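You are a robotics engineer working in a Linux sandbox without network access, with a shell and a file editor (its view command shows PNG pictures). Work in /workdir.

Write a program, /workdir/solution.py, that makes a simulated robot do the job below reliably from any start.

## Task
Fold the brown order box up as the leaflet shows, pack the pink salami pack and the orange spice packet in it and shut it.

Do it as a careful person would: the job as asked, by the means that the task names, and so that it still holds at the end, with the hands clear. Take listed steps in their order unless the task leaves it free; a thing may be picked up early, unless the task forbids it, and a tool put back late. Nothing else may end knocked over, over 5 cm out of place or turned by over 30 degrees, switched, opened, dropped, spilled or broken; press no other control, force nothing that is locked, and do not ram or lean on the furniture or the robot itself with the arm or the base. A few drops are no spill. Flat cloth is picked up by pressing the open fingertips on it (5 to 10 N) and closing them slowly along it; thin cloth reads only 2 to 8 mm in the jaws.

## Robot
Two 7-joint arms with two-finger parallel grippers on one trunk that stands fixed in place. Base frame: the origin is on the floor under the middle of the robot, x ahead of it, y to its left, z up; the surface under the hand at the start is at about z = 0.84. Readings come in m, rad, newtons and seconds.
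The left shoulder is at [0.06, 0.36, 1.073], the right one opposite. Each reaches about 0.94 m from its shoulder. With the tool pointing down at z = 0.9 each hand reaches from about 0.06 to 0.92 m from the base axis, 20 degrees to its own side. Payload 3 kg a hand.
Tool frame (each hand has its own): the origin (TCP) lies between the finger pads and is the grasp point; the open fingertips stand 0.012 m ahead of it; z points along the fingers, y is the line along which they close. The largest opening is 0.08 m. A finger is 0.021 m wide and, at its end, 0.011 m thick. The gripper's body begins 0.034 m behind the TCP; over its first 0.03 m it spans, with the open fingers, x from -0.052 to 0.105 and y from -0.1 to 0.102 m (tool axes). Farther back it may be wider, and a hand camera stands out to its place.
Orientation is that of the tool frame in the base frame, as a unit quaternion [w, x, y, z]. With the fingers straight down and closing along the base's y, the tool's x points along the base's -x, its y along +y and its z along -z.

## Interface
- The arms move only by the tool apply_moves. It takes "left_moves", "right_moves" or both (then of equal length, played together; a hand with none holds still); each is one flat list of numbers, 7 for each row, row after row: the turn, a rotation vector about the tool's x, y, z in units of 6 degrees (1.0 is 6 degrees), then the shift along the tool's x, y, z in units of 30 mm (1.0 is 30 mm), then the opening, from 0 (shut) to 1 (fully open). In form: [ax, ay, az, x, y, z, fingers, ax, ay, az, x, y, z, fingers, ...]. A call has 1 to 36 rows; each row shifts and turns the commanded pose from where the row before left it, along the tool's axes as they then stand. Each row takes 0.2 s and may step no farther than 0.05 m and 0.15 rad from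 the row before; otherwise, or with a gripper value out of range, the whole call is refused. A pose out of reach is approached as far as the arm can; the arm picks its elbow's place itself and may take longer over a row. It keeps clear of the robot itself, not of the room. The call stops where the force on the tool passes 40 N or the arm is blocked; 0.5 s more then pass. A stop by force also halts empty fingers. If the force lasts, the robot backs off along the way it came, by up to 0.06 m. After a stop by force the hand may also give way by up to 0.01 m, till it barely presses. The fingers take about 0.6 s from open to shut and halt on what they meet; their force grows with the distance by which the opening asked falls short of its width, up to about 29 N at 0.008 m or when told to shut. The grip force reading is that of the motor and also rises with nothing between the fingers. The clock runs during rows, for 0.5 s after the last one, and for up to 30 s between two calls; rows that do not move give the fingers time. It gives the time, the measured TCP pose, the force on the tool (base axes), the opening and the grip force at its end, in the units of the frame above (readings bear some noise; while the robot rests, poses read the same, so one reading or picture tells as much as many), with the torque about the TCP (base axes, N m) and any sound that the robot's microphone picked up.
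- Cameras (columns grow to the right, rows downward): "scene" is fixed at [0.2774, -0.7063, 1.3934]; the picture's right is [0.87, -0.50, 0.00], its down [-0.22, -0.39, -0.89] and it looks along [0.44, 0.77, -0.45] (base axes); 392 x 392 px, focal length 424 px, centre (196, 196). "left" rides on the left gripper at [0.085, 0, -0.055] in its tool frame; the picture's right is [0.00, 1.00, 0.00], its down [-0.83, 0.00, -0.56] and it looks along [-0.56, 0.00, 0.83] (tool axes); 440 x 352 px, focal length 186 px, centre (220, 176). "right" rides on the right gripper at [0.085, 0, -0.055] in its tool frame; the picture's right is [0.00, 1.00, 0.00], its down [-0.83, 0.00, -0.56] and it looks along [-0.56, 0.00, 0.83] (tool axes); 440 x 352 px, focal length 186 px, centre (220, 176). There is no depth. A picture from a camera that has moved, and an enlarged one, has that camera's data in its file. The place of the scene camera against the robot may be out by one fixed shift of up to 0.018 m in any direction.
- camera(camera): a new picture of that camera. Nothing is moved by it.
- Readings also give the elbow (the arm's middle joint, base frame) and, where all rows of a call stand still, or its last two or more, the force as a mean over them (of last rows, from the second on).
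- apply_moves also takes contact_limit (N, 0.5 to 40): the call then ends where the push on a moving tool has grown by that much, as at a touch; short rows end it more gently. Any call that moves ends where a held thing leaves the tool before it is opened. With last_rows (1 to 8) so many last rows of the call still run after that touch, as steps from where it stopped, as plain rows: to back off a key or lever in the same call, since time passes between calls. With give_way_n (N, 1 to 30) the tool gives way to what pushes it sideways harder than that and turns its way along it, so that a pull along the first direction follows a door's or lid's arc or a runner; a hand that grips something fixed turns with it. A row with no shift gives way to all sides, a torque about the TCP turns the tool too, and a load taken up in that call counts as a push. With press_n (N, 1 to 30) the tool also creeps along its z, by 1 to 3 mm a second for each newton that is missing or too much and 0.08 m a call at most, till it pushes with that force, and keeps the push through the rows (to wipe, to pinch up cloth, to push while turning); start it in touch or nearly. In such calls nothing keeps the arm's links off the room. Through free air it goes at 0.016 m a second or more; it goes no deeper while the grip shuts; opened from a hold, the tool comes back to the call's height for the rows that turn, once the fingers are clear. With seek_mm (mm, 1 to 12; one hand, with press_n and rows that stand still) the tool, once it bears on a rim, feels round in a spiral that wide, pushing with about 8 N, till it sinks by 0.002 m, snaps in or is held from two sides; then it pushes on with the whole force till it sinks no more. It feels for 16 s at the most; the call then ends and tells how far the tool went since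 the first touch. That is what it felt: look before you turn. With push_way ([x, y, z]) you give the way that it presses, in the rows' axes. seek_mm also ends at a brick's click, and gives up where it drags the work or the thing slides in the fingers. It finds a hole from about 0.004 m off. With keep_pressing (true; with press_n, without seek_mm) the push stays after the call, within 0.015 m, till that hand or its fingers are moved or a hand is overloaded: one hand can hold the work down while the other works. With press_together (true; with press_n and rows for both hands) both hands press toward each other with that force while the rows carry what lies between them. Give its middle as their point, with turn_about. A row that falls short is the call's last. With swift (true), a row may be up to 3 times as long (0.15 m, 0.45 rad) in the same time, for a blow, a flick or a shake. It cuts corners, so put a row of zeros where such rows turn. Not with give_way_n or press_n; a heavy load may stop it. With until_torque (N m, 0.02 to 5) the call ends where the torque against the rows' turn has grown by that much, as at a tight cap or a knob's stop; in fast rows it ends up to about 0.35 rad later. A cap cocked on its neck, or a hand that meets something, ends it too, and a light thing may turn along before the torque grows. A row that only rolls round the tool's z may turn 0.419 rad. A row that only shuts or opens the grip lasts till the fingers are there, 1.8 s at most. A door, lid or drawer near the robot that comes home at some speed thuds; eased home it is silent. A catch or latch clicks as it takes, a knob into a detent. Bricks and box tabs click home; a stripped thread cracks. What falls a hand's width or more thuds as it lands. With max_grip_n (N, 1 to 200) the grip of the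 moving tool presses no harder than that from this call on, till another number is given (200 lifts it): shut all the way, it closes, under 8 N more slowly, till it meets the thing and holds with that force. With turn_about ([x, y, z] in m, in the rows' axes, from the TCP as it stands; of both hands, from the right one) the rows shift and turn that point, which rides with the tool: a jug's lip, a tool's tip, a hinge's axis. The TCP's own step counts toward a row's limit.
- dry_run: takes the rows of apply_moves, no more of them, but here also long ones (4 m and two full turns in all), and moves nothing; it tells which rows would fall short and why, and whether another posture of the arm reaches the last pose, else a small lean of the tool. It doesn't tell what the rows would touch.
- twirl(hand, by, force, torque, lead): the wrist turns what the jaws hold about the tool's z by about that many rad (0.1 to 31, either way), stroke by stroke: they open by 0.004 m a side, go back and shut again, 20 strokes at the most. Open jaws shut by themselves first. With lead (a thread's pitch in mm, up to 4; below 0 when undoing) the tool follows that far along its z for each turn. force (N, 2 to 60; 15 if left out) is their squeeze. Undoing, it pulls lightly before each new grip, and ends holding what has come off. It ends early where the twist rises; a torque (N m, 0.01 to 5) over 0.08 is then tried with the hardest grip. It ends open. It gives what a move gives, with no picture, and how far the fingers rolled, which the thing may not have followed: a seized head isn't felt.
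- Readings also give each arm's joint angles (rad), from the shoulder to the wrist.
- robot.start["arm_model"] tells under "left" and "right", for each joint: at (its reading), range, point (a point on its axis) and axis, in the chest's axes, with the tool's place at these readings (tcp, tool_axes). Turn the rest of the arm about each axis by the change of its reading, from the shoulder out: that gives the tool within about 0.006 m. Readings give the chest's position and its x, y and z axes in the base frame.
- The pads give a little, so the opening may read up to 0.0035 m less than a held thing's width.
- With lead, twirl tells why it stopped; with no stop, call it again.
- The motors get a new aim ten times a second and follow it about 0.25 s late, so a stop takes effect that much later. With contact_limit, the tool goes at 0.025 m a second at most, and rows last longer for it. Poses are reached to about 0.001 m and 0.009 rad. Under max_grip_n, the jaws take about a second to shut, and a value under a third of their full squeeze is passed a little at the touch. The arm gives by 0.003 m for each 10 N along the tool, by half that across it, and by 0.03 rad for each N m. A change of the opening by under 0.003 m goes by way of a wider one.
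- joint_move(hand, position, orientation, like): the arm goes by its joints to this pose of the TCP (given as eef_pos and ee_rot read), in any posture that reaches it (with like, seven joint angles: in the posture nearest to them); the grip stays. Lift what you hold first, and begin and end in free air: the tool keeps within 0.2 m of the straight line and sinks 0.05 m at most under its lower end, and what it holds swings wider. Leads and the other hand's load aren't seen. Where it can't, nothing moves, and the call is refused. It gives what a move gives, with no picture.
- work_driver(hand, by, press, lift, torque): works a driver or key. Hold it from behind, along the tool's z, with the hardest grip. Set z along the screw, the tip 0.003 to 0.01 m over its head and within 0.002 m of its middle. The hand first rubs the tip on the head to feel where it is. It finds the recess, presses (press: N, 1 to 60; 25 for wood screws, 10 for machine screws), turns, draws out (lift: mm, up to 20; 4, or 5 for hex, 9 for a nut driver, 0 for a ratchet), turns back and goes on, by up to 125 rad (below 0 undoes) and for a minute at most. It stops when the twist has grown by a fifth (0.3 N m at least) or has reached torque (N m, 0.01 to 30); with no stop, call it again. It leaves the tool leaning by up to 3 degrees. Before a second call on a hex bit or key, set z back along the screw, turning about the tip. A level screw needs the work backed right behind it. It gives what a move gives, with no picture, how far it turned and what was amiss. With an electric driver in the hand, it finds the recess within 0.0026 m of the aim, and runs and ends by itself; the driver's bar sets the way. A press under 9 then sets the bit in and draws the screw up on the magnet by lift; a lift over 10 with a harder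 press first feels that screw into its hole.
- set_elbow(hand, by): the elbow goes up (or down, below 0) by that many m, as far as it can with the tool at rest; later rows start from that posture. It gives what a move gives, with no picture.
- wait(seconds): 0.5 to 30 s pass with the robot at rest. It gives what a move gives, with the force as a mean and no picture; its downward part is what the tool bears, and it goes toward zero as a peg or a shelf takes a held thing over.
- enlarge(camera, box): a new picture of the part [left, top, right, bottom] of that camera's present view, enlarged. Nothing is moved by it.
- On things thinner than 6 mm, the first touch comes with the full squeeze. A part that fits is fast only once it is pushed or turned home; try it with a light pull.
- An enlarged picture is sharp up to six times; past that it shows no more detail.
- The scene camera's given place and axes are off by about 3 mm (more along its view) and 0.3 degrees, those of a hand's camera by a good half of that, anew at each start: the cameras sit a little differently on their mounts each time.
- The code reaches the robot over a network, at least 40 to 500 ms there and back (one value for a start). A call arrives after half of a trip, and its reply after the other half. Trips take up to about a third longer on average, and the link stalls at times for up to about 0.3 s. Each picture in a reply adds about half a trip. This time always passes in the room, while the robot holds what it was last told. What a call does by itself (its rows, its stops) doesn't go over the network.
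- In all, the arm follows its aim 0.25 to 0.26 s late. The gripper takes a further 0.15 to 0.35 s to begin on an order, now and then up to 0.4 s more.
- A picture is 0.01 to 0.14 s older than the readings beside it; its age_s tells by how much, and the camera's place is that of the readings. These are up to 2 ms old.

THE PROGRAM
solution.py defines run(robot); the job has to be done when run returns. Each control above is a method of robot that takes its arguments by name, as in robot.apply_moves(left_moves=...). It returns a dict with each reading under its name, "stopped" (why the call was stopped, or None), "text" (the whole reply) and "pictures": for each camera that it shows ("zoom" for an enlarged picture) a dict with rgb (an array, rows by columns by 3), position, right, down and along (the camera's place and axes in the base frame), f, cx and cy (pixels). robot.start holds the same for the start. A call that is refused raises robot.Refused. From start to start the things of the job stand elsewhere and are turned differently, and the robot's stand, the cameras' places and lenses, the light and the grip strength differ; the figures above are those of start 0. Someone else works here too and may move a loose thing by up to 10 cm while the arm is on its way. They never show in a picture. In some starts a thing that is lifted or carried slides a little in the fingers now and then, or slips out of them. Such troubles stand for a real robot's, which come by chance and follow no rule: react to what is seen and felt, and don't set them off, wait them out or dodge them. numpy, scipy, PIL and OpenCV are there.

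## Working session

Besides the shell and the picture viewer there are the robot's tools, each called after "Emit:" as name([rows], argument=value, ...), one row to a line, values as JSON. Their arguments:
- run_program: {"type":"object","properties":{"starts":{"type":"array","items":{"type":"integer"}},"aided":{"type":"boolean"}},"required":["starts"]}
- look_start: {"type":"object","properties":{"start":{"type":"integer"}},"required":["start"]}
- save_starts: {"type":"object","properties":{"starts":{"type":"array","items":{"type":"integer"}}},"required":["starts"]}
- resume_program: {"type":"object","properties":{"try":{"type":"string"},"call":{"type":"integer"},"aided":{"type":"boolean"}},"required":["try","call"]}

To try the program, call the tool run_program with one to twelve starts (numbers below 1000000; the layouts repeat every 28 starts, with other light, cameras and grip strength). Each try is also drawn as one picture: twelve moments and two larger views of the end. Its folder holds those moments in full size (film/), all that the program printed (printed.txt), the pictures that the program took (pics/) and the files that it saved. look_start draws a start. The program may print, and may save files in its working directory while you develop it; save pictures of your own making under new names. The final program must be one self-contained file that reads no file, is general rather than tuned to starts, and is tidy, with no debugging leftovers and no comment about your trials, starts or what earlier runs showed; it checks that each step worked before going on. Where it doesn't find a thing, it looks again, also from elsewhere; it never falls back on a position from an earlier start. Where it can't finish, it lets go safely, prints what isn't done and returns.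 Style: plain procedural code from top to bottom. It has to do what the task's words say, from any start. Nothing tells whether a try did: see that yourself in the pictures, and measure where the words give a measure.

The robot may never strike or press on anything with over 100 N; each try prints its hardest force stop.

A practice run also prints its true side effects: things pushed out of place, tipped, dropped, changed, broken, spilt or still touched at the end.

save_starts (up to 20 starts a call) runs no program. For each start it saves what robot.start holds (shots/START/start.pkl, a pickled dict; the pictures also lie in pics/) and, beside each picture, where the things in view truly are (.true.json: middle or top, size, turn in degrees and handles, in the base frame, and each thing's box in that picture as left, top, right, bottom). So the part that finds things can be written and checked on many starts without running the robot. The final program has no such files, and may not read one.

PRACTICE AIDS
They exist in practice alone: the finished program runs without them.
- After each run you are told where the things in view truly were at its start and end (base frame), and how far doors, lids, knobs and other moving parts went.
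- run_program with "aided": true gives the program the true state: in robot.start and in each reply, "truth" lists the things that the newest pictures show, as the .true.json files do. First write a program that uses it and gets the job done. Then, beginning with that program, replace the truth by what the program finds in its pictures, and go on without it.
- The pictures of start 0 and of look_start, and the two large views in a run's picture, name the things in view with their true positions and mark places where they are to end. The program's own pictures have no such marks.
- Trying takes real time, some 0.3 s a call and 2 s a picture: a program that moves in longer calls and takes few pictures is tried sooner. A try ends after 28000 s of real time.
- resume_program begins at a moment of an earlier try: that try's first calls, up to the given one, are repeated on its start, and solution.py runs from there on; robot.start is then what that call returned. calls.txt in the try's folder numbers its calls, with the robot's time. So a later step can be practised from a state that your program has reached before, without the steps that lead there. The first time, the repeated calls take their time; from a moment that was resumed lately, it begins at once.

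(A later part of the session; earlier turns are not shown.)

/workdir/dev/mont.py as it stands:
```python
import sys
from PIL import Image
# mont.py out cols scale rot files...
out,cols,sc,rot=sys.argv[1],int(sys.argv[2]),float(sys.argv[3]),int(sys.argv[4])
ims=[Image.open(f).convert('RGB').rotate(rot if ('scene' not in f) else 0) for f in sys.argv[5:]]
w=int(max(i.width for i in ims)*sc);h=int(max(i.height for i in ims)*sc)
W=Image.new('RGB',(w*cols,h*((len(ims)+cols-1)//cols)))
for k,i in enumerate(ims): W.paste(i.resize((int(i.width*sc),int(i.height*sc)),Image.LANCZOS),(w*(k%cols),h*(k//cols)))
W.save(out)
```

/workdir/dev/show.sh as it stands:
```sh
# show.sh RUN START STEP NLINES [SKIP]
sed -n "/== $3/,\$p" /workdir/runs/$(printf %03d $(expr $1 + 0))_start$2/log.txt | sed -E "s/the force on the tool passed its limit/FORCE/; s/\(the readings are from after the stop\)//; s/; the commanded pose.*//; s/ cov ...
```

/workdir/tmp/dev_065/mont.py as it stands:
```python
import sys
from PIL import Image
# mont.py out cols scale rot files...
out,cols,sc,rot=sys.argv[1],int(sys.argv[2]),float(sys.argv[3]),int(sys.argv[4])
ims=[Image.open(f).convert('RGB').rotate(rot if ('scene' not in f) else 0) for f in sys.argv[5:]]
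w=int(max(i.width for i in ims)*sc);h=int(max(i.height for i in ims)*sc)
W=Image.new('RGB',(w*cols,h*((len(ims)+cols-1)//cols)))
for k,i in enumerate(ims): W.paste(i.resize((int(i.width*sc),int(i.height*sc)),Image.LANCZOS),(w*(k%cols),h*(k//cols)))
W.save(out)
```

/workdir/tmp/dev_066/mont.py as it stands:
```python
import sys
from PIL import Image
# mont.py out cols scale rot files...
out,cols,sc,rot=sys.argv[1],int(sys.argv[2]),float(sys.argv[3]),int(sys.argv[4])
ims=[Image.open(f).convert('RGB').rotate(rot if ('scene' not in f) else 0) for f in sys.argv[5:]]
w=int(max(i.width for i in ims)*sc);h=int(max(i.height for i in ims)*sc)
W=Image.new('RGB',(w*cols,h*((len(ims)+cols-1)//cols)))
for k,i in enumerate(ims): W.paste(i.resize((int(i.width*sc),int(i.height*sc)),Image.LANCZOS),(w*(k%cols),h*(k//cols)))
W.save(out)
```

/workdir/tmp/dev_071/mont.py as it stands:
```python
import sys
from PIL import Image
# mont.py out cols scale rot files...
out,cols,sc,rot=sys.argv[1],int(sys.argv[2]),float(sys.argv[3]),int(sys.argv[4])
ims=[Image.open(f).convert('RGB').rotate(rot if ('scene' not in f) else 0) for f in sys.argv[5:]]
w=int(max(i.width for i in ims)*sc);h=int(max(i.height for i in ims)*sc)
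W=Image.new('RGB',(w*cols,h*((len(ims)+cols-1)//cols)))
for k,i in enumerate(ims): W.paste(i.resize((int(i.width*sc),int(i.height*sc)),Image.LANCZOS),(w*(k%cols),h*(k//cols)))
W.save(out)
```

```bash
cd /workdir; sh dev/show.sh 77 57 survey 75
```

```text
== survey call 0 t=0 real 0s
 3 go_near R -1249,183,288.6 F0,0,0 w79.9 q0.1,-0.5,-0.4,2.4,-0.2,1.3,-0.2
 4 go_near L 13,112,315.3 F-1,-1,0 w80.3 q-0.5,-0.6,-0.5,2.3,-0.2,1.3,-0.9
 FIT1 l 313,688,71.3  m0.31 || err 62.1,14.2,112.3 
 7 feel_counter_top L -29,-1,15.0 F1,0,0 w3.8 q-0.4,-0.1,-0.5,2.8,-0.1,0.4,-0.8
 8 feel_counter_top L -30,-1,2.9 F-1,1,3 w3.8 q-0.3,-0.0,-0.5,2.8,0.0,0.4,-0.9
 9 feel_counter_top L -29,-1,2.9 F-2,1,6 w3.8 q-0.3,-0.0,-0.5,2.8,0.0,0.4,-0.9
 10 feel_counter_top L -29,-1,101.4 F-0,0,-0 w3.8 q-0.4,-0.3,-0.5,2.7,-0.2,0.7,-0.7
 11 feel_counter_edge L -386,-182,17.2 F1,0,0 w3.8 q-0.0,-0.2,0.4,3.0,0.2,0.4,0.8
 12 feel_counter_edge L -386,-184,-10.4 F0,1,-0 w3.8 q-0.1,-0.1,0.4,3.0,0.2,0.3,0.8
 13 feel_counter_edge L -343,-214,-10.9 F-1,-0,-1 w3.8 q-0.2,-0.0,0.4,2.9,0.1,0.3,0.8
 14 feel_counter_edge L -343,-214,-10.9 F-4,2,1 w3.8 q-0.2,-0.0,0.4,2.9,0.1,0.3,0.8
 15 feel_counter_edge L -361,-203,190.0 F1,1,-0 w3.8 q-0.0,-0.7,0.3,2.7,0.2,1.0,0.7
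 16 go_near L -120,-163,287.2 F-1,0,0 w80.0 q-0.1,-0.5,-0.2,2.4,-0.1,1.3,-0.3
 17 feel_counter_edge R -461,-253,15.1 F1,0,-0 w3.9 q0.8,0.5,0.3,1.9,-0.2,0.7,0.7
 18 feel_counter_edge R -460,-254,-8.7 F-1,-0,-0 w3.9 q0.8,0.6,0.2,1.9,-0.2,0.7,0.7
 19 feel_counter_edge R -399,-323,-8.6 F-2,0,0 w3.7 q0.7,0.8,0.2,1.5,-0.2,0.9,0.6
 20 feel_counter_edge R -399,-323,-8.6 F-5,2,3 w3.3 q0.7,0.8,0.2,1.5,-0.2,0.9,0.6
 21 feel_counter_edge R -413,-305,191.6 F-0,-0,-2 w4.0 q0.7,0.5,0.3,1.5,-0.1,1.2,0.6
 22 go_near R -388,-367,274.3 F-0,-1,0 w80.0 q0.7,0.5,0.3,1.2,-0.2,1.3,0.2
 23 swing_to R -386,-367,274.2 F-1,-0,-0 w80.0 q0.8,0.5,0.1,1.2,-0.1,1.3,0.1
 25 go_near R -823,-409,285.3 F1,0,-0 w80.0 q0.6,-0.5,-0.2,2.4,-0.1,1.2,-0.3
  scene {'height': 839.9, 'bearing': 43.7, 'salami pack': [593.3, 231.9], 'spice packet': [647.6, 289.9], 'edge': 505.3, 'tray': [629.0, -239.7], 'leaflet': [775.7, 88.8]} mount [0.0, 0.0, 0.0, 0.0, 0.0, 0.0, 0.0, 0.0, 0
== lay_blank_ready call 25 t=51.5 real 52s
 26 go_near L -56,79,316.8 F-0,-0,1 w80.0 q-0.6,-0.8,-0.4,2.5,-0.3,1.4,-0.0
 27 swing_to L -56,80,315.3 F-1,-1,0 w80.0 q0.2,-1.2,-0.8,2.4,-0.7,1.7,0.4
 FIT2 l 328,703,74.5  m0.42 || err 77.3,28.7,115.5 
 30 push_blank L 241,-23,6.9 F0,0,0 w4.0 q1.2,-1.2,-1.9,1.6,-1.2,1.2,0.3
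 31 push_blank L 241,-24,2.8 F0,-0,-0 w4.0 q1.2,-1.2,-1.9,1.6,-1.2,1.2,0.3
 32 push_blank L 242,-25,1.2 F0,-0,1 w4.0 q1.2,-1.2,-1.9,1.6,-1.2,1.2,0.3
 33 push_blank L 54,-105,39.0 F0,-1,-0 w4.0 q1.1,-1.0,-1.7,2.2,-1.2,1.2,0.7
 34 go_near L -63,49,314.9 F1,1,0 w80.1 q0.1,-1.4,-0.6,2.6,-0.6,1.9,0.5
 35 swing_to L -63,49,315.2 F-0,0,1 w80.1 q0.1,-1.4,-0.6,2.6,-0.6,1.8,0.5
 FIT3 l 294,654,88.5  m0.40 || err 105.5,30.9,146.5 
 38 push_blank L 242,-22,6.5 F0,0,1 w4.3 q0.9,-1.2,-1.8,1.9,-1.3,1.2,0.4
 39 push_blank L 243,-24,2.2 F-1,1,-1 w4.3 q0.9,-1.2,-1.8,1.9,-1.3,1.2,0.4
 40 push_blank L 243,-24,1.9 F-0,1,0 w4.3 q0.9,-1.2,-1.8,1.9,-1.3,1.2,0.4
 41 push_blank L 123,-92,40.3 F-0,1,-0 w4.3 q0.9,-1.1,-1.7,2.2,-1.2,1.2,0.6
 42 go_near L -57,73,313.6 F-0,-0,0 w79.9 q0.1,-1.5,-0.5,2.6,-0.6,1.9,0.6
 43 swing_to L -57,73,313.8 F0,1,0 w79.9 q0.0,-1.4,-0.5,2.6,-0.5,1.8,0.5
 FIT4 l 282,625,83.5  m0.41 || err 108.1,20.6,147.5 
 46 push_blank L -63,-134,7.1 F-0,0,1 w4.8 q1.1,-0.3,-1.7,2.7,-0.6,0.5,0.7
 47 push_blank L -65,-134,3.6 F-0,0,0 w4.8 q1.1,-0.2,-1.7,2.7,-0.6,0.5,0.7
 48 push_blank L -64,-136,1.6 F0,-1,0 w4.8 q1.1,-0.2,-1.7,2.7,-0.6,0.5,0.7
 49 push_blank L -103,-44,39.3 F-1,0,-1 w4.8 q0.2,-0.6,-1.0,3.0,-0.9,0.7,0.8
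 50 go_near L -60,76,316.1 F0,0,0 w79.9 q-0.2,-1.4,-0.6,2.6,-0.6,1.8,0.2
 51 swing_to L -59,76,315.8 F-0,1,0 w79.9 q-0.2,-1.4,-0.6,2.6,-0.6,1.8,0.2
 FIT5 l 272,627,82.6  m0.40 || err 107.7,17.1,147.6 
 54 push_blank L -64,-135,8.7 F1,1,-0 w3.6 q0.8,-0.1,-1.4,2.8,-0.3,0.4,0.4
 55 push_blank L -65,-134,3.0 F-1,1,0 w3.6 q0.9,-0.1,-1.4,2.8,-0.2,0.4,0.4
 56 push_blank L -65,-134,2.0 F0,-1,-0 w3.6 q0.9,-0.0,-1.5,2.8,-0.1,0.4,0.4
 57 push_blank L -65,-134,0.9 F0,-0,0 w3.6 q1.0,-0.0,-1.5,2.8,-0.1,0.4,0.3
 58 push_blank L -90,-85,40.4 F-0,1,-0 w3.6 q0.3,-0.5,-1.0,2.9,-0.7,0.6,0.7
 59 go_near L -54,81,315.4 F-1,1,0 w79.4 q-0.2,-1.3,-0.6,2.6,-0.6,1.8,0.3
 60 swing_to L -55,81,315.4 F0,0,0 w79.4 q-0.1,-1.4,-0.6,2.6,-0.6,1.8,0.3
 FIT6 l 227,596,43.5  m0.38 || err 62.5,-13.0,108.5 
 63 push_blank L 41,275,6.9 F0,0,0 w4.8 q0.1,-1.4,-1.6,2.4,-1.5,1.4,0.1
 64 push_blank L 40,275,3.3 F1,-0,0 w4.8 q0.1,-1.4,-1.6,2.4,-1.5,1.4,0.1
 65 push_blank L 40,275,1.6 F-0,0,-0 w4.8 q0.1,-1.4,-1.6,2.4,-1.5,1.4,0.1
 66 push_blank L 83,167,40.9 F0,1,-1 w4.8 q0.2,-1.4,-1.5,2.5,-1.4,1.4,0.3
 67 go_near L -63,36,315.3 F-1,-0,-0 w80.0 q0.1,-1.4,-0.5,2.7,-0.5,1.8,0.7
 68 swing_to L -63,35,315.2 F-0,-0,1 w80.0 q0.1,-1.4,-0.4,2.7,-0.5,1.8,0.6
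 FIT7 l 273,520,33.7  m0.41 || err 55.2,-20.0,109.7 
 71 push_blank L 159,71,6.4 F-0,-1,-0 w3.9 q0.8,-0.7,-1.8,2.5,-1.1,0.8,0.7
 72 push_blank L 160,70,3.2 F-0,-0,1 w3.9 q0.9,-0.7,-1.8,2.5,-1.1,0.8,0.7
 73 push_blank L 160,69,3.1 F0,2,5 w3.9 q0.9,-0.7,-1.8,2.5,-1.1,0.8,0.7
 74 push_blank L 160,69,3.2 F-0,0,3 w3.9 q0.9,-0.7,-1.8,2.5,-1.1,0.8,0.7
 75 push_blank L 160,69,3.2 F-0,0,3 w3.9 q0.9,-0.7,-1.8,2.5,-1.1,0.8,0.7
 76 push_blank L 160,54,40.3 F-0,0,-0 w3.9 q0.8,-0.7,-1.6,2.5,-1.0,0.9,0.7
 77 go_near L -62,37,315.1 F-0,0,-0 w80.0 q0.1,-1.4,-0.4,2.7,-0.5,1.8,0.6
 78 swing_to L -61,37,315.2 F0,0,-0 w80.0 q0.1,-1.4,-0.4,2.7,-0.5,1.8,0.6
 FIT8 l 275,513,33.0  m0.40 || err 54.8,-22.6,110.0 
 81 push_blank L 159,68,6.7 F0,-0,1 w3.8 q0.9,-0.7,-1.7,2.5,-1.1,0.8,0.7
 82 push_blank L 160,69,3.3 F-1,0,-0 w3.8 q0.9,-0.7,-1.8,2.5,-1.1,0.8,0.8
 83 push_blank L 160,69,3.1 F-2,1,3 w3.9 q0.9,-0.7,-1.8,2.5,-1.1,0.8,0.8
```

```bash
cd /workdir; cat dev/p2_vision.py; ls runs/077_start57/pics | head -12; grep -h "FIT" runs/077_start*/log.txt | grep -E "FIT1 " | cut -c1-120
```

```text
# ---------------------------------------------------------------- pictures

def colour_shares(rgb):
    """The shares of red, green and blue in each pixel, with the picture's colour cast taken out."""
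    pixels = cv2.GaussianBlur(rgb.astype(np.float32), (0, 0), 0.6) + 2
    shares = pixels / pixels.sum(2, keepdims=True)
    grey = np.full(3, 1 / 3)
    for limit in (0.07, 0.03):
        grey = np.median(shares[np.abs(shares - grey).max(2) < limit], axis=0)
    pixels /= 3 * grey.astype(np.float32)
    return pixels, pixels / pixels.sum(2, keepdims=True)


def closed(mask):
    return cv2.morphologyEx(mask.astype(np.uint8), cv2.MORPH_CLOSE, np.ones((5, 5), np.uint8))


def with_warm_holes(mask, tint):
    """The mask of the card, with the print on it and the packets in it."""
    count, holes, stats, _ = cv2.connectedComponentsWithStats(1 - mask, connectivity=4)
    area = stats[:, cv2.CC_STAT_AREA]
    warm = np.bincount(holes.ravel(), tint.ravel(), count) > 25 * area
    return mask | (warm & (area < mask.size / 10))[holes]


def make_view(picture, hand):
    """A picture with its camera's data, and its masks of the card and of the two packets."""
    pixels, shares = colour_shares(picture['rgb'])
    red, green, blue = np.moveaxis(shares, 2, 0)
    warmth = red - blue
    hue = (green - blue) / np.maximum(warmth, 1e-3)
    tint = pixels[..., 0] - pixels[..., 2]
    brown = (warmth > 0.085) & (warmth < 0.36) & (hue > 0.3) & (hue < 0.85)
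    orange = (((warmth > 0.36) & (tint > 45)) | ((warmth > 0.22) & (tint > 115))) & (hue > 0.2) & (hue < 0.8)
    pink = (pixels[..., 0] - pixels[..., 1] > 33) & (red - green < 0.25) & (hue < 0.15)
    card = brown & (1 - cv2.dilate(closed(orange), np.ones((5, 5), np.uint8)))
    return {'hand': hand, 'place': np.array(picture['position']) * 1000,
            'axes': np.array([picture['right'], picture['down'], picture['along']]).T,
            'focal': picture['f'], 'centre': np.array([picture['cx'], picture['cy']]) - 0.5,
            'tint': tint, 'card': with_warm_holes(card, tint), 'salami pack': closed(pink), 'spice packet': closed(orange)}


def camera_frame(view, guess):
    error = [guess['mount', view['hand'], k] for k in range(6)]
    return view['place'] + view['axes'] @ error[:3], view['axes'] @ turned(error[3:])


def project(view, points, guess):
    place, axes = camera_frame(view, guess)
    local = (points - place) @ axes
    return view['centre'] + view['focal'] * local[..., :2] / np.maximum(local[..., 2:], 20)


def unproject(view, pixels, height):
    """The places of pixels on the level plane `height` above the counter."""
    place, axes = camera_frame(view, state)
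    rays = np.c_[(pixels - view['centre']) / view['focal'], np.ones(len(pixels))] @ axes.T
    return place + rays * (scene['height'] + height - place[2]) / np.minimum(rays[:, 2:], -0.05)


def sample(image, pixels):
    pixels = pixels.astype(np.float32)
    return cv2.remap(image, pixels[..., 0], pixels[..., 1], cv2.INTER_LINEAR, borderMode=cv2.BORDER_REPLICATE)


def blobs(mask, least=30):
    """The pixels of each patch of a mask, the largest patch first."""
    count, labels, stats, _ = cv2.connectedComponentsWithStats(mask)
    order = sorted(range(1, count), key=lambda k: -stats[k, cv2.CC_STAT_AREA])
    return [np.argwhere(labels == k)[:, ::-1] for k in order if stats[k, cv2.CC_STAT_AREA] >= least]


def silhouette(view, guess):
    """The mask that the box would give in a view."""
    mask = np.zeros_like(view['card'])
    for name, (axes, origin) in panel_frames(guess).items():
        outline = PANELS[name][3]
        for face in (0, CARD):
            corners = project(view, np.c_[outline, np.full(len(outline), face)] @ axes.T + origin, guess)
            cv2.fillPoly(mask, [np.round(corners * 8).astype(np.int32)], 1, shift=3)
    return mask


def mismatch(views, guess):
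    """The pixels in which the pictures differ from the guessed box, as a share of the box's."""
    masks = [silhouette(view, guess) for view in views]
    wrong = sum(np.count_nonzero(mask != view['card']) for mask, view in zip(masks, views))
    return wrong / max(1, sum(np.count_nonzero(view['card']) for view in views))


def covered(views):
    """The share of the box's silhouette in which the pictures do show card."""
    masks = [silhouette(view, state) for view in views]
    shown = sum(np.count_nonzero(mask & view['card']) for mask, view in zip(masks, views))
    return shown / max(1, sum(np.count_nonzero(mask) for mask in masks))


def rim_points(guess, chosen, places):
    axes, origins = (np.array(part)[RIM_PANEL[chosen]] for part in zip(*panel_frames(guess).values()))
    return np.einsum('nij,nj->ni', axes, places) + origins


def match_edges(view, reach):
    """Pair points on the silhouette's border with the card's nearest edge in the picture."""
    chosen = np.tile(np.arange(len(RIM_PANEL)), 2)
    lower, upper, ahead = (project(view, rim_points(state, chosen, RIM_PLACE[chosen] + step), state)
                           for step in (0, CARD * UP, RIM_DIRECTION[chosen]))
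    normal = (ahead - lower)[:, ::-1] * [1, -1] * np.repeat([[1], [-1]], len(RIM_PANEL), 0)
    normal /= np.linalg.norm(normal, axis=1, keepdims=True) + 1e-9
    on_top = np.sum((upper - lower) * normal, axis=1) > 0
    pixel = np.where(on_top[:, None], upper, lower)
    places = RIM_PLACE[chosen] + np.outer(on_top, CARD * UP)

    beyond = pixel[:, None] + normal[:, None] * np.array([[2], [3.5], [5]])
    in_sight = np.all((pixel > 4) & (pixel < np.array(view['card'].shape[::-1]) - 5), axis=1)
    border = in_sight & ~sample(silhouette(view, state), beyond).any(1)

    steps = np.arange(-reach - 2, reach + 2.1, 0.5)
    card = sample(view['card'], pixel[:, None] + normal[:, None] * steps[:, None]) > 0
    ends = card[:, 1:-4] & card[:, 2:-3] & ~card[:, 3:-2] & ~card[:, 5:]
    offset = steps[2:-3][np.argmin(np.where(ends, np.abs(steps[2:-3]), np.inf), axis=1)]

    steps = np.arange(-2.5, 2.6, 0.5)
    tint = sample(view['tint'], pixel[:, None] + normal[:, None] * (offset[:, None] + steps)[..., None])
    fall = np.maximum(-np.diff(tint), 0) ** 2 + 1e-9
    offset = offset + fall @ (steps[1:] - 0.25) / fall.sum(1)
    keep = border & ends.any(1)
    return chosen[keep], places[keep], normal[keep], (pixel + normal * offset[:, None])[keep]


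def edge_errors(views, matches, guess):
    return np.concatenate([
        np.sum((project(view, rim_points(guess, chosen, places), guess) - seen) * normal, axis=1) + guess['blur']
        for view, (chosen, places, normal, seen) in zip(views, matches)])


def within_limits(guess):
    """Once both side walls are locked, the front and the back wall have little play."""
    if any(('inner wall', side) not in done for side in BOTH):
        return guess
    return {**guess, **{name: np.clip(guess[name], 80, 92) for name in ('front wall', 'back wall')}}


def fit_edges(views, spreads, reaches=(16, 12, 8, 5, 4, 3, 2, 2)):
    """Move the entries of the state that `spreads` names till the box's outline lies on the edges seen."""
    keys, spread = list(spreads), np.array(list(spreads.values()), float)
    start = np.array([state[key] for key in keys])
    for reach in reaches:
        matches = [match_edges(view, reach) for view in views]
        errors = edge_errors(views, matches, state)
        require(len(errors) > 40, 'the box is not in sight')
        slopes = np.array([edge_errors(views, matches, {**state, key: state[key] + 0.05}) - errors
                           for key in keys]).T / 0.05
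        now = np.array([state[key] for key in keys])
        change = np.zeros(len(keys))
        for _ in range(4):
            weighted = slopes.T / (1 + ((errors + slopes @ change) / (0.25 * reach)) ** 2) ** 2
            change = np.linalg.solve(weighted @ slopes + np.diag(spread ** -2),
                                     (start - now) * spread ** -2 - weighted @ errors)
        state.update(within_limits({**state, **dict(zip(keys, now + change))}))


def search_place(views, turns):
    """Find the box anew, wherever the largest patch of card is."""
    patches = blobs(views[0]['card'], 500)
    require(patches, 'the box is not in sight')
    middle = unproject(views[0], patches[0], 10).mean(0)
    guesses = [dict(state)]
    for turn in turns:
        guess = {**state, 'x': middle[0], 'y': middle[1], 'yaw': state['yaw'] + turn}
        for _ in range(3):
            pixels = np.argwhere(silhouette(views[0], guess))[:, ::-1]
            if len(pixels):
                shift = middle - unproject(views[0], pixels, 10).mean(0)
                guess.update(x=guess['x'] + shift[0], y=guess['y'] + shift[1])
        guesses.append(guess)
    state.update(min(guesses, key=lambda guess: mismatch(views, guess)))


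def search_folds(views):
    """Try other angles of the back wall, lid and tuck, each with and without taking the next panel along."""
    for creases in 2 * [('back wall',), ('back wall', 'lid'), ('lid',), ('lid', 'tuck'), ('tuck',)]:
        def bent(change):
            return within_limits({**state, **{name: state[name] + sign * change for name, sign in zip(creases, (1, -1))}})

        state.update(bent(min(range(-32, 33, 4), key=lambda change: mismatch(views, bent(change)) + 6e-4 * abs(change))))


def fit_folds(views, expected, before):
    """Fit the box to the pictures from about its present place; gives the mismatch that is left."""
    for name, angle in expected.items():
        angles = np.arange(min(angle, before[name]) - 12, max(angle, before[name]) + 13, 4)
        state[name] = min(angles, key=lambda a: mismatch(views, {**state, name: a}) + 5e-5 * abs(a - angle))
    if state['back wall'] > 30:
        search_folds(views)
    loose = [name for name in CREASES if state[name] != 0 and name not in done]
    fit_edges(views, {'x': 20, 'y': 20, 'yaw': 10, **dict.fromkeys(loose, 4)})
    return mismatch(views, state)


def fit_box(views, expected):
    """Measure the box's place and folds; `expected` holds the angles that the last step should have left."""
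    before, fits = dict(state), []
    state.update(expected)
    in_doubt = covered(views) < 0.8
    with suppress(Failed):
        fits.append((fit_folds(views, expected, before), dict(state)))
    if in_doubt or not fits:
        state.update({**before, **expected})
        search_place(views, range(-30, 31, 6))
        fits.append((fit_folds(views, expected, before) + 0.01, dict(state)))
    state.update(min(fits, key=lambda fit: fit[0])[1])
    require(covered(views) > 0.6, 'the box does not look as it should')


def find_packets(view):
    """For each packet in a view, the middle of its top and the bearing of its long side that suits the hand's wrist."""
    found, least = {}, -160 if view['hand'] == RIGHT else 20
    for name, (length, width) in PACKETS.items():
        for pixels in blobs(view[name]):
            points = unproject(view, pixels, PACKET_TOP)[:, :2].astype(np.float32)
            middle, sides, angle = cv2.minAreaRect(points)
            filled = cv2.contourArea(cv2.convexHull(points)) > 0.8 * sides[0] * sides[1]
            near = np.linalg.norm(middle - view['place'][:2]) < 400
            if near and filled and abs(max(sides) - length) < 14 and abs(min(sides) - width) < 16:
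                found.setdefault(name, (np.array(middle), (angle + 90 * (sides[1] > sides[0]) - least) % 180 + least))
    return found
000_left.json
000_left.png
000_right.json
000_right.png
000_scene.json
000_scene.png
001_left.json
001_left.png
002_right.json
002_right.png
006_left.json
006_left.png
 FIT1 l 247,672,-40.9  cov0.97 mis0.07 0.1s || err -3.2,-2.0,0.1 
 FIT1 l 646,263,-44.0  cov0.97 mis0.14 0.1s || err 1.7,1.0,0.0 
 FIT1 l 247,673,-40.7  cov0.97 mis0.07 0.1s || err -3.6,-0.7,0.3 
 FIT1 l 250,672,-40.6  cov0.97 mis0.07 0.2s || err -0.5,-1.5,0.4 
 FIT1 l 657,247,-78.6  cov0.98 mis0.12 0.1s || err -0.1,0.9,0.4 
 FIT1 l 621,245,-68.6  cov0.97 mis0.14 0.1s || err -0.9,-0.2,0.4 
 FIT1 l 711,235,-64.1  cov0.97 mis0.12 0.1s || err -2.0,-1.7,-0.1 
 FIT1 l 252,675,-41.0  cov0.95 mis0.08 0.1s || err 1.7,0.5,0.0 
 FIT1 l 313,688,71.3  cov0.82 mis0.31 0.1s || err 62.1,14.2,112.3 
 FIT1 l 251,672,-41.0  cov0.96 mis0.07 0.1s || err -0.2,-2.3,0.0 
```

```bash
cd /workdir; python3 dev/mont.py tmp/m57.png 3 1 0 runs/077_start57/pics/001_left.png runs/077_start57/pics/002_right.png runs/077_start57/pics/006_left.png runs/077_start57/pics/005_left.png 2>&1 | tail -1; ls runs/077_start57/pics | grep png | head -8; grep -E "FIT" runs/077_start57/log.txt | cut -c1-90 | head -70 | awk 'NR%6==1'; grep -h "FIT" runs/07[1237]_start*/log.txt | grep -E "FIT[1-4] " | grep -v " bw" | sed -E 's/.*cov([0-9.]+) mis([0-9.]+).*/\1 \2/' | sort | uniq -c | sort -k3 -n | tail -12
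```

```text
FileNotFoundError: [Errno 2] No such file or directory: 'runs/077_start57/pics/005_left.png'
000_left.png
000_right.png
000_scene.png
001_left.png
002_right.png
006_left.png
007_scene.png
031_right.png
 FIT1 l 313,688,71.3  cov0.82 mis0.31 0.1s || err 62.1,14.2,112.3 
 FIT7 l 273,520,33.7  cov0.82 mis0.41 0.1s || err 55.2,-20.0,109.7 
 FIT13 l 325,554,72.6  cov0.82 mis0.42 0.1s || err 109.2,-6.5,144.6 
 FIT19 l 367,510,57.0  cov0.82 mis0.45 0.2s || err 99.9,-32.6,148.0 
 FIT25 l 298,623,59.0  cov0.83 mis0.41 0.1s || err 106.9,-25.5,147.0 
 FIT31 l 276,550,11.3  cov0.82 mis0.38 0.2s || err 41.4,-63.5,114.3 
 FIT37 l 250,576,19.0  cov0.84 mis0.38 0.1s || err 46.5,-38.6,111.0 
 FIT43 l 316,539,33.3  cov0.81 mis0.45 0.1s || err 76.7,-69.8,148.3 
 FIT49 l 284,596,41.7  cov0.81 mis0.43 0.1s || err 92.6,-58.0,147.7 
 FIT55 l 307,592,43.0  cov0.82 mis0.43 0.1s || err 96.2,-54.8,147.0 
 FIT61 l 355,513,33.4  cov0.82 mis0.44 0.2s || err 85.2,-69.1,147.4 
      1 0.97 0.18
      2 0.95 0.18
      1 0.95 0.19
      1 0.91 0.20
      1 0.79 0.31
      1 0.82 0.31
      1 0.76 0.35
      1 0.77 0.38
      1 0.75 0.39
      1 0.84 0.40
      1 0.83 0.41
      1 0.82 0.42
```

```bash
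cd /workdir; python3 dev/mont.py tmp/m57.png 3 1 0 runs/077_start57/pics/001_left.png runs/077_start57/pics/002_right.png runs/077_start57/pics/006_left.png; grep -E "FIT[1-9] " runs/07[1237]_start*/log.txt | grep -E "mis0.[3-9]" | cut -c1-150; grep -n "FIT" dev/*.py | head
```

```text
runs/071_start30/log.txt: FIT4 l 573,171,-53.0  cov0.76 mis0.35 2.8s || 
runs/071_start33/log.txt: FIT8 l 565,189,-57.9  cov0.77 mis0.34 0.6s || 
runs/071_start37/log.txt: FIT5 l 569,235,-55.8  cov0.76 mis0.36 4.7s || 
runs/071_start41/log.txt: FIT7 l 565,178,-48.1  cov0.77 mis0.34 0.5s || 
runs/071_start44/log.txt: FIT5 l 616,130,-51.7  cov0.76 mis0.35 2.6s || 
runs/071_start45/log.txt: FIT5 l 606,177,-53.3  cov0.76 mis0.35 0.6s || 
runs/071_start49/log.txt: FIT9 l 562,266,-49.3  cov0.76 mis0.36 0.8s || 
runs/071_start50/log.txt: FIT7 l 559,306,-52.3  cov0.76 mis0.35 0.7s || 
runs/071_start51/log.txt: FIT5 l 657,71,-31.3  cov0.76 mis0.38 2.6s || 
runs/071_start54/log.txt: FIT4 l 555,253,-62.0  cov0.77 mis0.38 2.5s || 
runs/071_start54/log.txt: FIT5 l 550,263,-63.0  cov0.83 mis0.30 0.2s || 
runs/071_start54/log.txt: FIT6 l 569,235,-52.4  cov0.80 mis0.35 0.5s || 
runs/071_start54/log.txt: FIT7 l 568,235,-52.3  cov0.76 mis0.35 0.9s || 
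runs/072_start28/log.txt: FIT7 l 547,250,-56.6  cov0.76 mis0.34 0.5s || 
runs/072_start31/log.txt: FIT8 l 562,232,-48.2  cov0.76 mis0.35 0.5s || 
runs/072_start34/log.txt: FIT7 l 592,200,-48.2  cov0.77 mis0.35 0.4s || 
runs/072_start35/log.txt: FIT7 l 618,250,-45.4  cov0.76 mis0.35 0.5s || 
runs/072_start38/log.txt: FIT8 l 607,120,-53.8  cov0.75 mis0.36 0.3s || 
runs/072_start39/log.txt: FIT5 l 565,181,-52.5  cov0.76 mis0.36 0.8s || 
runs/072_start40/log.txt: FIT6 l 562,181,-51.9  cov0.76 mis0.36 0.3s || 
runs/072_start42/log.txt: FIT7 l 570,183,-53.7  cov0.76 mis0.35 0.4s || 
runs/072_start43/log.txt: FIT6 l 600,204,-47.5  cov0.75 mis0.38 0.4s || 
runs/072_start46/log.txt: FIT6 l 564,185,-53.0  cov0.76 mis0.36 0.4s || 
runs/072_start79/log.txt: FIT6 l 667,64,-31.8  cov0.76 mis0.39 0.4s || 
runs/073_start107/log.txt: FIT4 l 662,113,-39.1  cov0.75 mis0.39 0.6s || 
runs/073_start47/log.txt: FIT5 l 568,182,-49.6  cov0.76 mis0.35 0.5s || 
runs/073_start48/log.txt: FIT6 l 559,186,-55.7  cov0.76 mis0.34 0.5s || 
runs/073_start52/log.txt: FIT7 l 556,206,-52.9  cov0.77 mis0.34 0.5s || 
runs/073_start53/log.txt: FIT9 l 560,178,-53.7  cov0.75 mis0.37 0.5s || 
runs/073_start55/log.txt: FIT5 l 559,170,-56.5  cov0.76 mis0.35 0.5s || 
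runs/073_start62/log.txt: FIT9 l 613,189,-48.2  cov0.76 mis0.37 0.5s || 
runs/073_start65/log.txt: FIT6 l 566,177,-50.2  cov0.76 mis0.37 0.7s || 
runs/073_start67/log.txt: FIT7 l 554,174,-51.2  cov0.76 mis0.36 0.6s || 
runs/073_start71/log.txt: FIT9 l 608,140,-45.3  cov0.76 mis0.37 1.1s || 
runs/073_start77/log.txt: FIT9 l 565,278,-54.9  cov0.76 mis0.36 0.6s || 
runs/077_start17/log.txt: FIT6 l 603,176,-53.8  cov0.78 mis0.31 0.5s || err -0.0,0.3,0.2 
runs/077_start2/log.txt: FIT4 l 574,168,-52.6  cov0.79 mis0.31 0.5s || err -0.0,-0.2,0.4 
runs/077_start23/log.txt: FIT5 l 656,83,-34.4  cov0.79 mis0.33 0.4s || err 0.0,0.8,0.6 
runs/077_start57/log.txt: FIT1 l 313,688,71.3  cov0.82 mis0.31 0.1s || err 62.1,14.2,112.3 
runs/077_start57/log.txt: FIT2 l 328,703,74.5  cov0.82 mis0.42 0.1s || err 77.3,28.7,115.5 
runs/077_start57/log.txt: FIT3 l 294,654,88.5  cov0.84 mis0.40 0.2s || err 105.5,30.9,146.5 
runs/077_start57/log.txt: FIT4 l 282,625,83.5  cov0.83 mis0.41 0.2s || err 108.1,20.6,147.5 
runs/077_start57/log.txt: FIT5 l 272,627,82.6  cov0.83 mis0.40 0.3s || err 107.7,17.1,147.6 
runs/077_start57/log.txt: FIT6 l 227,596,43.5  cov0.82 mis0.38 0.1s || err 62.5,-13.0,108.5 
runs/077_start57/log.txt: FIT7 l 273,520,33.7  cov0.82 mis0.41 0.1s || err 55.2,-20.0,109.7 
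runs/077_start57/log.txt: FIT8 l 275,513,33.0  cov0.83 mis0.40 0.1s || err 54.8,-22.6,110.0 
runs/077_start57/log.txt: FIT9 l 274,513,32.8  cov0.82 mis0.41 0.1s || err 53.6,-23.1,110.8 
dev/hook.py:86:        log(f" FIT{DEV['fits']} {''.join(NAME[v['hand']][0] for v in views)} {state['x']:.0f},{state['y']:.0f},{state['yaw']:.1f} {angles_text(state)} cov{covered(views):.2f} mis{mismatch(views, state):.2f} {time.time() - t0:.1f}s || {err}")
dev/mkexp.py:1:"""mkexp.py RUNDIR FITNO CALL BODYFILE : a test program that restores the state of a fit and runs body(robot)"""
```

View /workdir/tmp/m57.png

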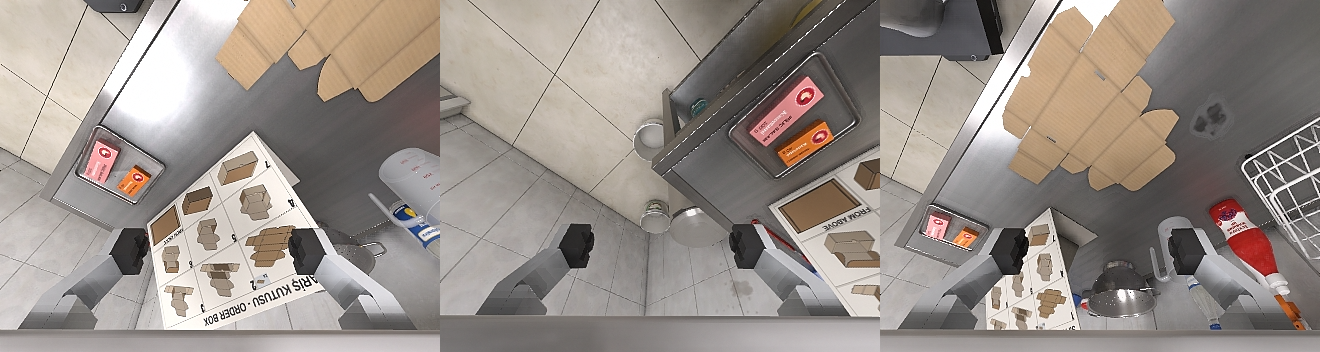

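```bash
cd /workdir; sh dev/show.sh 77 85 pack_spice 70 18; echo; sh dev/show.sh 77 113 bring_lid_over 24; for f in runs/07[1237]_start*/log.txt; do sed -n '/== survey/,/== calibrate/p' $f | grep FIT | sed -E 's/.*cov([0-9.]+) mis.*/\1/'; done | sort | uniq -c
```

```text
 454 swing_to L -177,20,348.4 F-0,-0,0 w79.6 q1.0,-0.9,-1.2,1.8,-0.5,1.8,-1.7
 456 go_near R 201,4,350.9 F1,-0,0 w80.0 q0.4,0.6,0.9,1.2,-0.3,1.2,-0.4
 FIT27 lr 421,491,-88.8 FW=87 BW=85 L=-42 TF=47 m0.38 || err 1.0,-0.6,-0.8 
 459 hold_wall_top R 86,-7,82.5 F0,1,1 w55.9 q0.6,1.0,0.7,1.4,-0.4,0.3,-0.4
 460 hold_wall_top R 85,-6,67.6 F-1,-0,1 w55.9 q0.6,1.0,0.7,1.3,-0.4,0.3,-0.4
 461 bear_down R 83,-6,66.7 F3,-3,23 w56.3 q0.6,1.1,0.7,1.3,-0.4,0.3,-0.4
 462 push_lid_over L -21,92,211.0 F1,-0,-0 w79.6 q1.1,-0.8,-1.3,2.2,-0.7,1.3,-1.4
 463 push_lid_over L -20,89,144.8 F-0,-0,0 w79.6 q1.2,-0.8,-1.4,2.3,-0.7,1.2,-1.4
 464 push_lid_over L -23,0,175.3 F-0,1,0 w79.6 q0.8,-1.0,-1.1,2.5,-0.7,1.3,-1.4
 465 push_lid_over L -20,-69,141.5 F-0,-0,-1 w79.6 q0.6,-1.1,-1.1,2.7,-0.8,1.3,-1.4
 466 push_lid_over L -18,-101,74.5 F0,-1,1 w79.6 q0.5,-1.1,-1.3,2.9,-1.0,1.2,-1.4
 467 push_lid_over L -24,-38,161.4 F1,1,-0 w79.6 q0.7,-1.0,-1.1,2.6,-0.8,1.3,-1.4
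 468 push_lid_over L -19,-36,204.4 F1,-0,-0 w79.6 q0.7,-1.1,-1.0,2.6,-0.7,1.4,-1.4
 469 ease_off R 86,-4,64.4 F1,2,10 w55.7 q0.6,1.1,0.7,1.3,-0.4,0.3,-0.4
 470 leave_wall_top R 151,-6,148.4 F1,-1,-1 w56.0 q0.4,0.8,0.8,1.7,-0.3,0.3,-0.4
 471 go_near L -179,18,347.9 F-1,0,-0 w79.6 q1.0,-0.9,-1.2,1.8,-0.5,1.8,-1.7
 472 swing_to L -179,19,347.4 F1,0,-1 w79.6 q1.0,-0.9,-1.2,1.8,-0.5,1.8,-1.7
 474 go_near R 200,2,349.0 F-0,-0,-0 w80.0 q0.4,0.6,0.9,1.3,-0.3,1.2,-0.4
 FIT28 lr 421,491,-88.6 FW=87 BW=85 L=-15 TF=54 m0.44 || err 0.6,-1.8,-0.6 
PRINT bring_lid_over: the lid does not stay forward
 477 ease_off R 200,1,348.5 F0,-1,0 w80.0 q0.4,0.6,0.9,1.3,-0.3,1.2,-0.4
 478 let_go R 200,1,348.5 F0,0,0 w80.0 q0.4,0.6,0.9,1.3,-0.3,1.2,-0.4
 479 let_go R 218,1,396.8 F-0,0,0 w80.0 q0.4,0.5,0.9,1.2,-0.2,1.3,-0.4
 480 ease_off L -179,19,347.3 F0,0,-0 w79.6 q1.0,-0.9,-1.2,1.8,-0.5,1.8,-1.7
 481 let_go L -179,19,347.3 F-0,0,-0 w79.6 q1.0,-0.9,-1.2,1.8,-0.5,1.8,-1.7
 482 let_go L -198,20,395.0 F-0,0,0 w79.6 q1.1,-0.9,-1.3,1.6,-0.4,1.9,-1.7
 483 go_near L -177,20,347.3 F0,0,0 w79.6 q1.0,-0.9,-1.2,1.8,-0.5,1.8,-1.7
 484 swing_to L -177,20,348.2 F-1,-0,0 w79.6 q1.0,-0.9,-1.2,1.8,-0.5,1.8,-1.7
 486 go_near R 201,2,345.7 F-0,0,0 w80.0 q0.4,0.6,0.8,1.3,-0.3,1.2,-0.4
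 FIT29 lr 421,491,-88.5 FW=87 BW=85 L=-14 TF=54 m0.45 || err 0.5,-1.5,-0.5 
 489 go_near L -178,20,348.1 F-1,1,0 w79.6 q1.0,-0.9,-1.2,1.8,-0.5,1.8,-1.7
 490 swing_to L -176,20,348.0 F0,-1,-0 w79.6 q1.0,-0.9,-1.2,1.8,-0.5,1.8,-1.7
 492 go_near R 201,4,348.0 F-0,-0,1 w80.0 q0.4,0.6,0.8,1.2,-0.3,1.2,-0.4
 FIT30 lr 421,491,-88.4 FW=87 BW=85 L=-15 TF=54 m0.45 || err 0.7,-1.6,-0.4 
 495 hold_wall_top R 91,-5,81.1 F0,0,1 w56.3 q0.6,1.0,0.7,1.4,-0.4,0.3,-0.4
 496 hold_wall_top R 87,-5,68.3 F0,-0,-1 w56.3 q0.6,1.0,0.7,1.3,-0.4,0.3,-0.5
 497 bear_down R 85,-5,63.9 F3,-3,22 w55.6 q0.6,1.1,0.7,1.4,-0.4,0.3,-0.5
 498 push_lid_over L -22,45,231.6 F0,-1,0 w79.6 q0.9,-0.9,-1.1,2.3,-0.6,1.3,-1.4
 499 push_lid_over L -22,44,164.3 F0,1,-0 w79.6 q0.9,-0.9,-1.3,2.4,-0.7,1.2,-1.4
 500 push_lid_over L -22,-23,165.6 F1,1,1 w79.7 q0.7,-1.0,-1.1,2.6,-0.7,1.2,-1.4
 501 push_lid_over L -22,-68,138.0 F-0,-1,1 w79.6 q0.6,-1.1,-1.1,2.7,-0.8,1.2,-1.4
 502 push_lid_over L -21,-100,74.5 F0,-0,-0 w79.6 q0.5,-1.1,-1.3,2.9,-1.0,1.1,-1.4
 503 push_lid_over L -22,-34,157.9 F0,1,-1 w79.6 q0.7,-1.0,-1.1,2.6,-0.7,1.2,-1.4
 504 push_lid_over L -22,-36,198.8 F-1,-0,-0 w79.6 q0.7,-1.0,-1.0,2.6,-0.7,1.3,-1.4
 505 ease_off R 87,-4,62.5 F1,2,12 w56.0 q0.6,1.1,0.7,1.3,-0.4,0.3,-0.5
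 506 leave_wall_top R 153,-5,146.6 F-1,1,1 w56.1 q0.4,0.8,0.8,1.7,-0.3,0.3,-0.5
 507 go_near L -180,18,347.8 F-0,1,-1 w79.6 q1.0,-0.9,-1.2,1.8,-0.5,1.8,-1.7
 508 swing_to L -180,18,347.3 F1,0,0 w79.6 q1.0,-0.9,-1.2,1.8,-0.5,1.8,-1.7
 510 go_near R 201,4,348.0 F-0,0,-0 w79.9 q0.4,0.6,0.8,1.2,-0.3,1.2,-0.4
 FIT31 lr 421,492,-88.4 FW=87 BW=85 L=-14 TF=53 m0.44 || err 1.0,-1.6,-0.4 
PRINT bring_lid_over: the lid does not stay forward
 513 ease_off R 202,4,347.7 F0,0,-0 w79.9 q0.4,0.6,0.8,1.2,-0.3,1.2,-0.4
 514 let_go R 202,4,347.7 F0,-0,0 w79.9 q0.4,0.6,0.8,1.2,-0.3,1.2,-0.4
 515 let_go R 220,5,393.1 F0,1,1 w79.9 q0.4,0.5,0.9,1.2,-0.2,1.3,-0.4
 516 ease_off L -179,18,348.3 F-0,-0,-0 w79.6 q1.0,-0.9,-1.2,1.8,-0.5,1.8,-1.7
 517 let_go L -179,18,348.3 F-0,0,0 w79.6 q1.0,-0.9,-1.2,1.8,-0.5,1.8,-1.7
 518 let_go L -197,18,394.8 F0,0,0 w79.6 q1.1,-0.9,-1.2,1.6,-0.5,1.9,-1.7
 519 go_near L -178,21,348.0 F-1,0,-0 w79.6 q1.0,-0.9,-1.2,1.8,-0.5,1.8,-1.7
 520 swing_to L -176,20,347.9 F-0,1,-0 w79.6 q1.0,-0.9,-1.2,1.8,-0.5,1.8,-1.7
 522 go_near R 202,2,348.1 F-0,-0,-0 w79.9 q0.4,0.6,0.8,1.2,-0.3,1.2,-0.4
 FIT32 lr 421,492,-88.4 FW=87 BW=85 L=-15 TF=53 m0.44 || err 1.0,-1.7,-0.4 
 525 go_near L -178,19,348.5 F-0,-0,-1 w79.6 q1.0,-0.9,-1.2,1.8,-0.5,1.8,-1.7
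 526 swing_to L -177,20,348.6 F-0,0,1 w79.6 q1.0,-0.9,-1.2,1.8,-0.5,1.8,-1.7
 528 go_near R 201,3,349.0 F-0,0,1 w79.9 q0.4,0.6,0.8,1.2,-0.3,1.2,-0.4
 FIT33 lr 421,492,-88.3 FW=86 BW=85 L=-14 TF=53 m0.44 || err 0.8,-1.7,-0.3 
 531 hold_wall_top R 89,-7,83.4 F1,1,0 w55.9 q0.6,1.0,0.7,1.4,-0.4,0.3,-0.5
 532 hold_wall_top R 88,-6,68.4 F0,0,-1 w55.9 q0.6,1.0,0.7,1.4,-0.4,0.3,-0.5
 533 bear_down R 87,-5,62.6 F3,-3,21 w55.9 q0.6,1.1,0.7,1.3,-0.4,0.3,-0.5
 534 push_lid_over L -17,45,235.3 F1,-0,-1 w79.6 q0.9,-0.9,-1.1,2.3,-0.6,1.3,-1.4
 535 push_lid_over L -22,44,162.1 F1,1,-0 w79.6 q1.0,-0.9,-1.3,2.4,-0.7,1.2,-1.4

== bring_lid_over call 450 t=818.7 real 1367s
 451 go_near L -177,18,350.0 F1,1,1 w79.4 q1.1,-1.2,-1.1,1.7,-0.7,1.9,-1.5
 452 swing_to L -177,18,349.8 F-0,0,1 w79.4 q1.0,-1.0,-1.2,1.8,-0.5,1.8,-1.7
 454 go_near R 200,5,350.2 F0,0,1 w80.0 q0.4,0.6,0.9,1.2,-0.3,1.2,-0.4
 FIT27 lr 421,492,-90.0 FW=88 BW=84 L=-40 TF=46 m0.39 || err -0.9,0.4,-1.0 
 457 hold_wall_top R 85,-5,82.0 F-0,-1,-0 w55.8 q0.6,1.0,0.7,1.4,-0.4,0.3,-0.4
 458 hold_wall_top R 88,-6,67.8 F0,0,-0 w55.8 q0.6,1.0,0.7,1.4,-0.4,0.3,-0.4
 459 bear_down R 87,-6,64.7 F4,-3,22 w56.1 q0.6,1.0,0.7,1.4,-0.4,0.3,-0.4
 460 push_lid_over L -21,92,213.7 F-0,0,-0 w79.4 q1.1,-0.8,-1.3,2.2,-0.7,1.3,-1.4
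 461 push_lid_over L -21,93,143.7 F-1,0,-1 w79.4 q1.2,-0.8,-1.4,2.3,-0.7,1.1,-1.4
 462 push_lid_over L -20,5,172.6 F0,1,1 w79.4 q0.8,-1.0,-1.2,2.5,-0.7,1.3,-1.4
 463 push_lid_over L -20,-67,139.7 F-0,0,1 w79.4 q0.6,-1.1,-1.1,2.7,-0.8,1.3,-1.4
 464 push_lid_over L -21,-98,75.4 F2,-0,2 w79.3 q0.5,-1.1,-1.3,2.9,-1.0,1.2,-1.5
 465 push_lid_over L -21,-34,163.6 F1,0,0 w79.4 q0.7,-1.0,-1.1,2.6,-0.8,1.3,-1.4
 466 push_lid_over L -21,-34,203.0 F-0,1,-0 w79.4 q0.7,-1.1,-1.0,2.6,-0.7,1.4,-1.4
 467 ease_off R 88,-4,63.5 F1,3,14 w55.4 q0.6,1.0,0.7,1.4,-0.4,0.3,-0.4
 468 leave_wall_top R 154,-6,147.0 F0,0,-0 w55.8 q0.4,0.8,0.8,1.7,-0.3,0.3,-0.4
 469 go_near L -175,19,347.7 F-1,0,0 w79.4 q1.0,-0.9,-1.2,1.8,-0.5,1.8,-1.7
 470 swing_to L -177,20,348.1 F-1,0,1 w79.4 q1.0,-0.9,-1.2,1.8,-0.5,1.8,-1.7
 472 go_near R 201,5,348.3 F-1,-0,-1 w79.7 q0.4,0.6,0.9,1.3,-0.3,1.1,-0.4
 FIT28 lr 423,490,-90.1 FW=87 BW=84 L=31 TF=58 m0.53 || err 0.2,-2.4,-0.1 TF+3
== shut_lid call 474 t=857.7 real 1420s
 475 hold_wall_top R 89,-7,82.6 F1,-0,0 w55.7 q0.6,1.0,0.7,1.4,-0.4,0.3,-0.4
 476 hold_wall_top R 88,-7,68.2 F0,-0,0 w55.7 q0.6,1.0,0.7,1.4,-0.4,0.3,-0.4
      1 0.77
      2 0.80
     11 0.81
     29 0.82
     14 0.83
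      3 0.84
      2 0.85
      1 0.87
      1 0.88
      1 0.91
     33 0.95
     80 0.96
    113 0.97
     29 0.98
```

```bash
cd /workdir; for f in runs/07[1237]_start*/log.txt; do sed -n '/== survey/,/== calibrate/p' $f | grep FIT | grep -E "cov0.(7|8|90|91)" | head -1 | sed "s|^|$f|" | cut -c1-120; done; ls runs/077_start85/pics | grep png | tail -32 | tr '\n' ' '; sh dev/show.sh 77 85 bring_lid_over 200 | tail -14; ls runs/077_start85 runs/077_start85/film; grep -i "lid\b" runs/077_start85/printed.txt | tail -3
```

```text
runs/071_start54/log.txt FIT1 l 613,272,-88.5  cov0.91 mis0.20 0.3s || 
runs/077_start57/log.txt FIT1 l 313,688,71.3  cov0.82 mis0.31 0.1s || err 62.1,14.2,112.3 
458_right.png 459_scene.png 463_left.png 465_left.png 476_left.png 480_left.png 483_left.png 494_left.png 497_left.png 499_right.png 500_scene.png 515_left.png 517_right.png 518_scene.png 527_left.png 529_right.png 530_scene.png 533_left.png 535_right.png 536_scene.png 551_left.png 553_right.png 554_scene.png 563_left.png 565_right.png 566_scene.png 569_left.png 571_right.png 572_scene.png 587_left.png 589_right.png 590_scene.png  542 leave_wall_top R 157,-6,143.2 F0,0,-0 w55.7 q0.4,0.8,0.8,1.7,-0.3,0.3,-0.5
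 543 go_near L -173,21,348.0 F1,-0,0 w79.6 q1.0,-0.9,-1.2,1.8,-0.5,1.8,-1.7
 544 swing_to L -173,22,347.9 F0,-0,1 w79.6 q1.0,-0.9,-1.2,1.8,-0.5,1.8,-1.7
 546 go_near R 201,2,350.0 F-0,1,-0 w80.2 q0.4,0.6,0.8,1.2,-0.3,1.2,-0.4
 FIT34 lr 421,493,-88.5 FW=86 BW=86 L=-8 TF=62 m0.45 || err 0.8,-2.0,-0.5 BW+3 L-3
PRINT bring_lid_over: the lid does not stay forward
 549 ease_off R 202,3,349.7 F-0,-0,-0 w80.2 q0.4,0.6,0.8,1.2,-0.3,1.2,-0.4
 550 let_go R 202,3,349.7 F0,-0,0 w80.2 q0.4,0.6,0.8,1.2,-0.3,1.2,-0.4
 551 let_go R 219,1,396.0 F0,1,-1 w80.2 q0.4,0.5,0.9,1.2,-0.2,1.3,-0.4
 552 ease_off L -173,20,347.9 F0,-0,-0 w79.6 q1.0,-0.9,-1.2,1.8,-0.5,1.8,-1.7
 553 let_go L -173,20,347.9 F0,-0,0 w79.6 q1.0,-0.9,-1.2,1.8,-0.5,1.8,-1.7
 554 let_go L -195,20,394.7 F-0,-0,0 w79.6 q1.1,-0.9,-1.2,1.6,-0.5,1.9,-1.7
PRINT Not done: bring lid over, shut lid
== end call 554 t=995.7 real 1603s
runs/077_start85:
at_bring_lid_over.pkl
at_build_left_side.pkl
at_build_right_side.pkl
at_calibrate.pkl
at_fold_front_wall.pkl
at_lay_blank_ready.pkl
at_open_lid_wide.pkl
at_pack_salami.pkl
at_pack_spice.pkl
at_place_for_packing.pkl
at_prepare_left_wing.pkl
at_prepare_right_wing.pkl
at_prepare_tuck.pkl
at_raise_back_wall.pkl
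at_survey.pkl
calls.txt
film
film.png
fit001.pkl
fit002.pkl
fit003.pkl
fit004.pkl
fit005.pkl
fit006.pkl
fit007.pkl
fit008.pkl
fit009.pkl
fit010.pkl
fit011.pkl
fit012.pkl
fit013.pkl
fit014.pkl
fit015.pkl
fit016.pkl
fit017.pkl
fit018.pkl
fit019.pkl
fit020.pkl
fit021.pkl
fit022.pkl
fit023.pkl
fit024.pkl
fit025.pkl
fit026.pkl
fit027.pkl
fit028.pkl
fit029.pkl
fit030.pkl
fit031.pkl
fit032.pkl
fit033.pkl
fit034.pkl
log.txt
pics
printed.txt
solution.py

runs/077_start85/film:
00_0s.png
01_68s.png
02_106s.png
03_192s.png
04_344s.png
05_445s.png
06_537s.png
07_615s.png
08_750s.png
09_899s.png
10_947s.png
11_996s.png
bring_lid_over: the lid does not stay forward
bring_lid_over: the lid does not stay forward
Not done: bring lid over, shut lid
```

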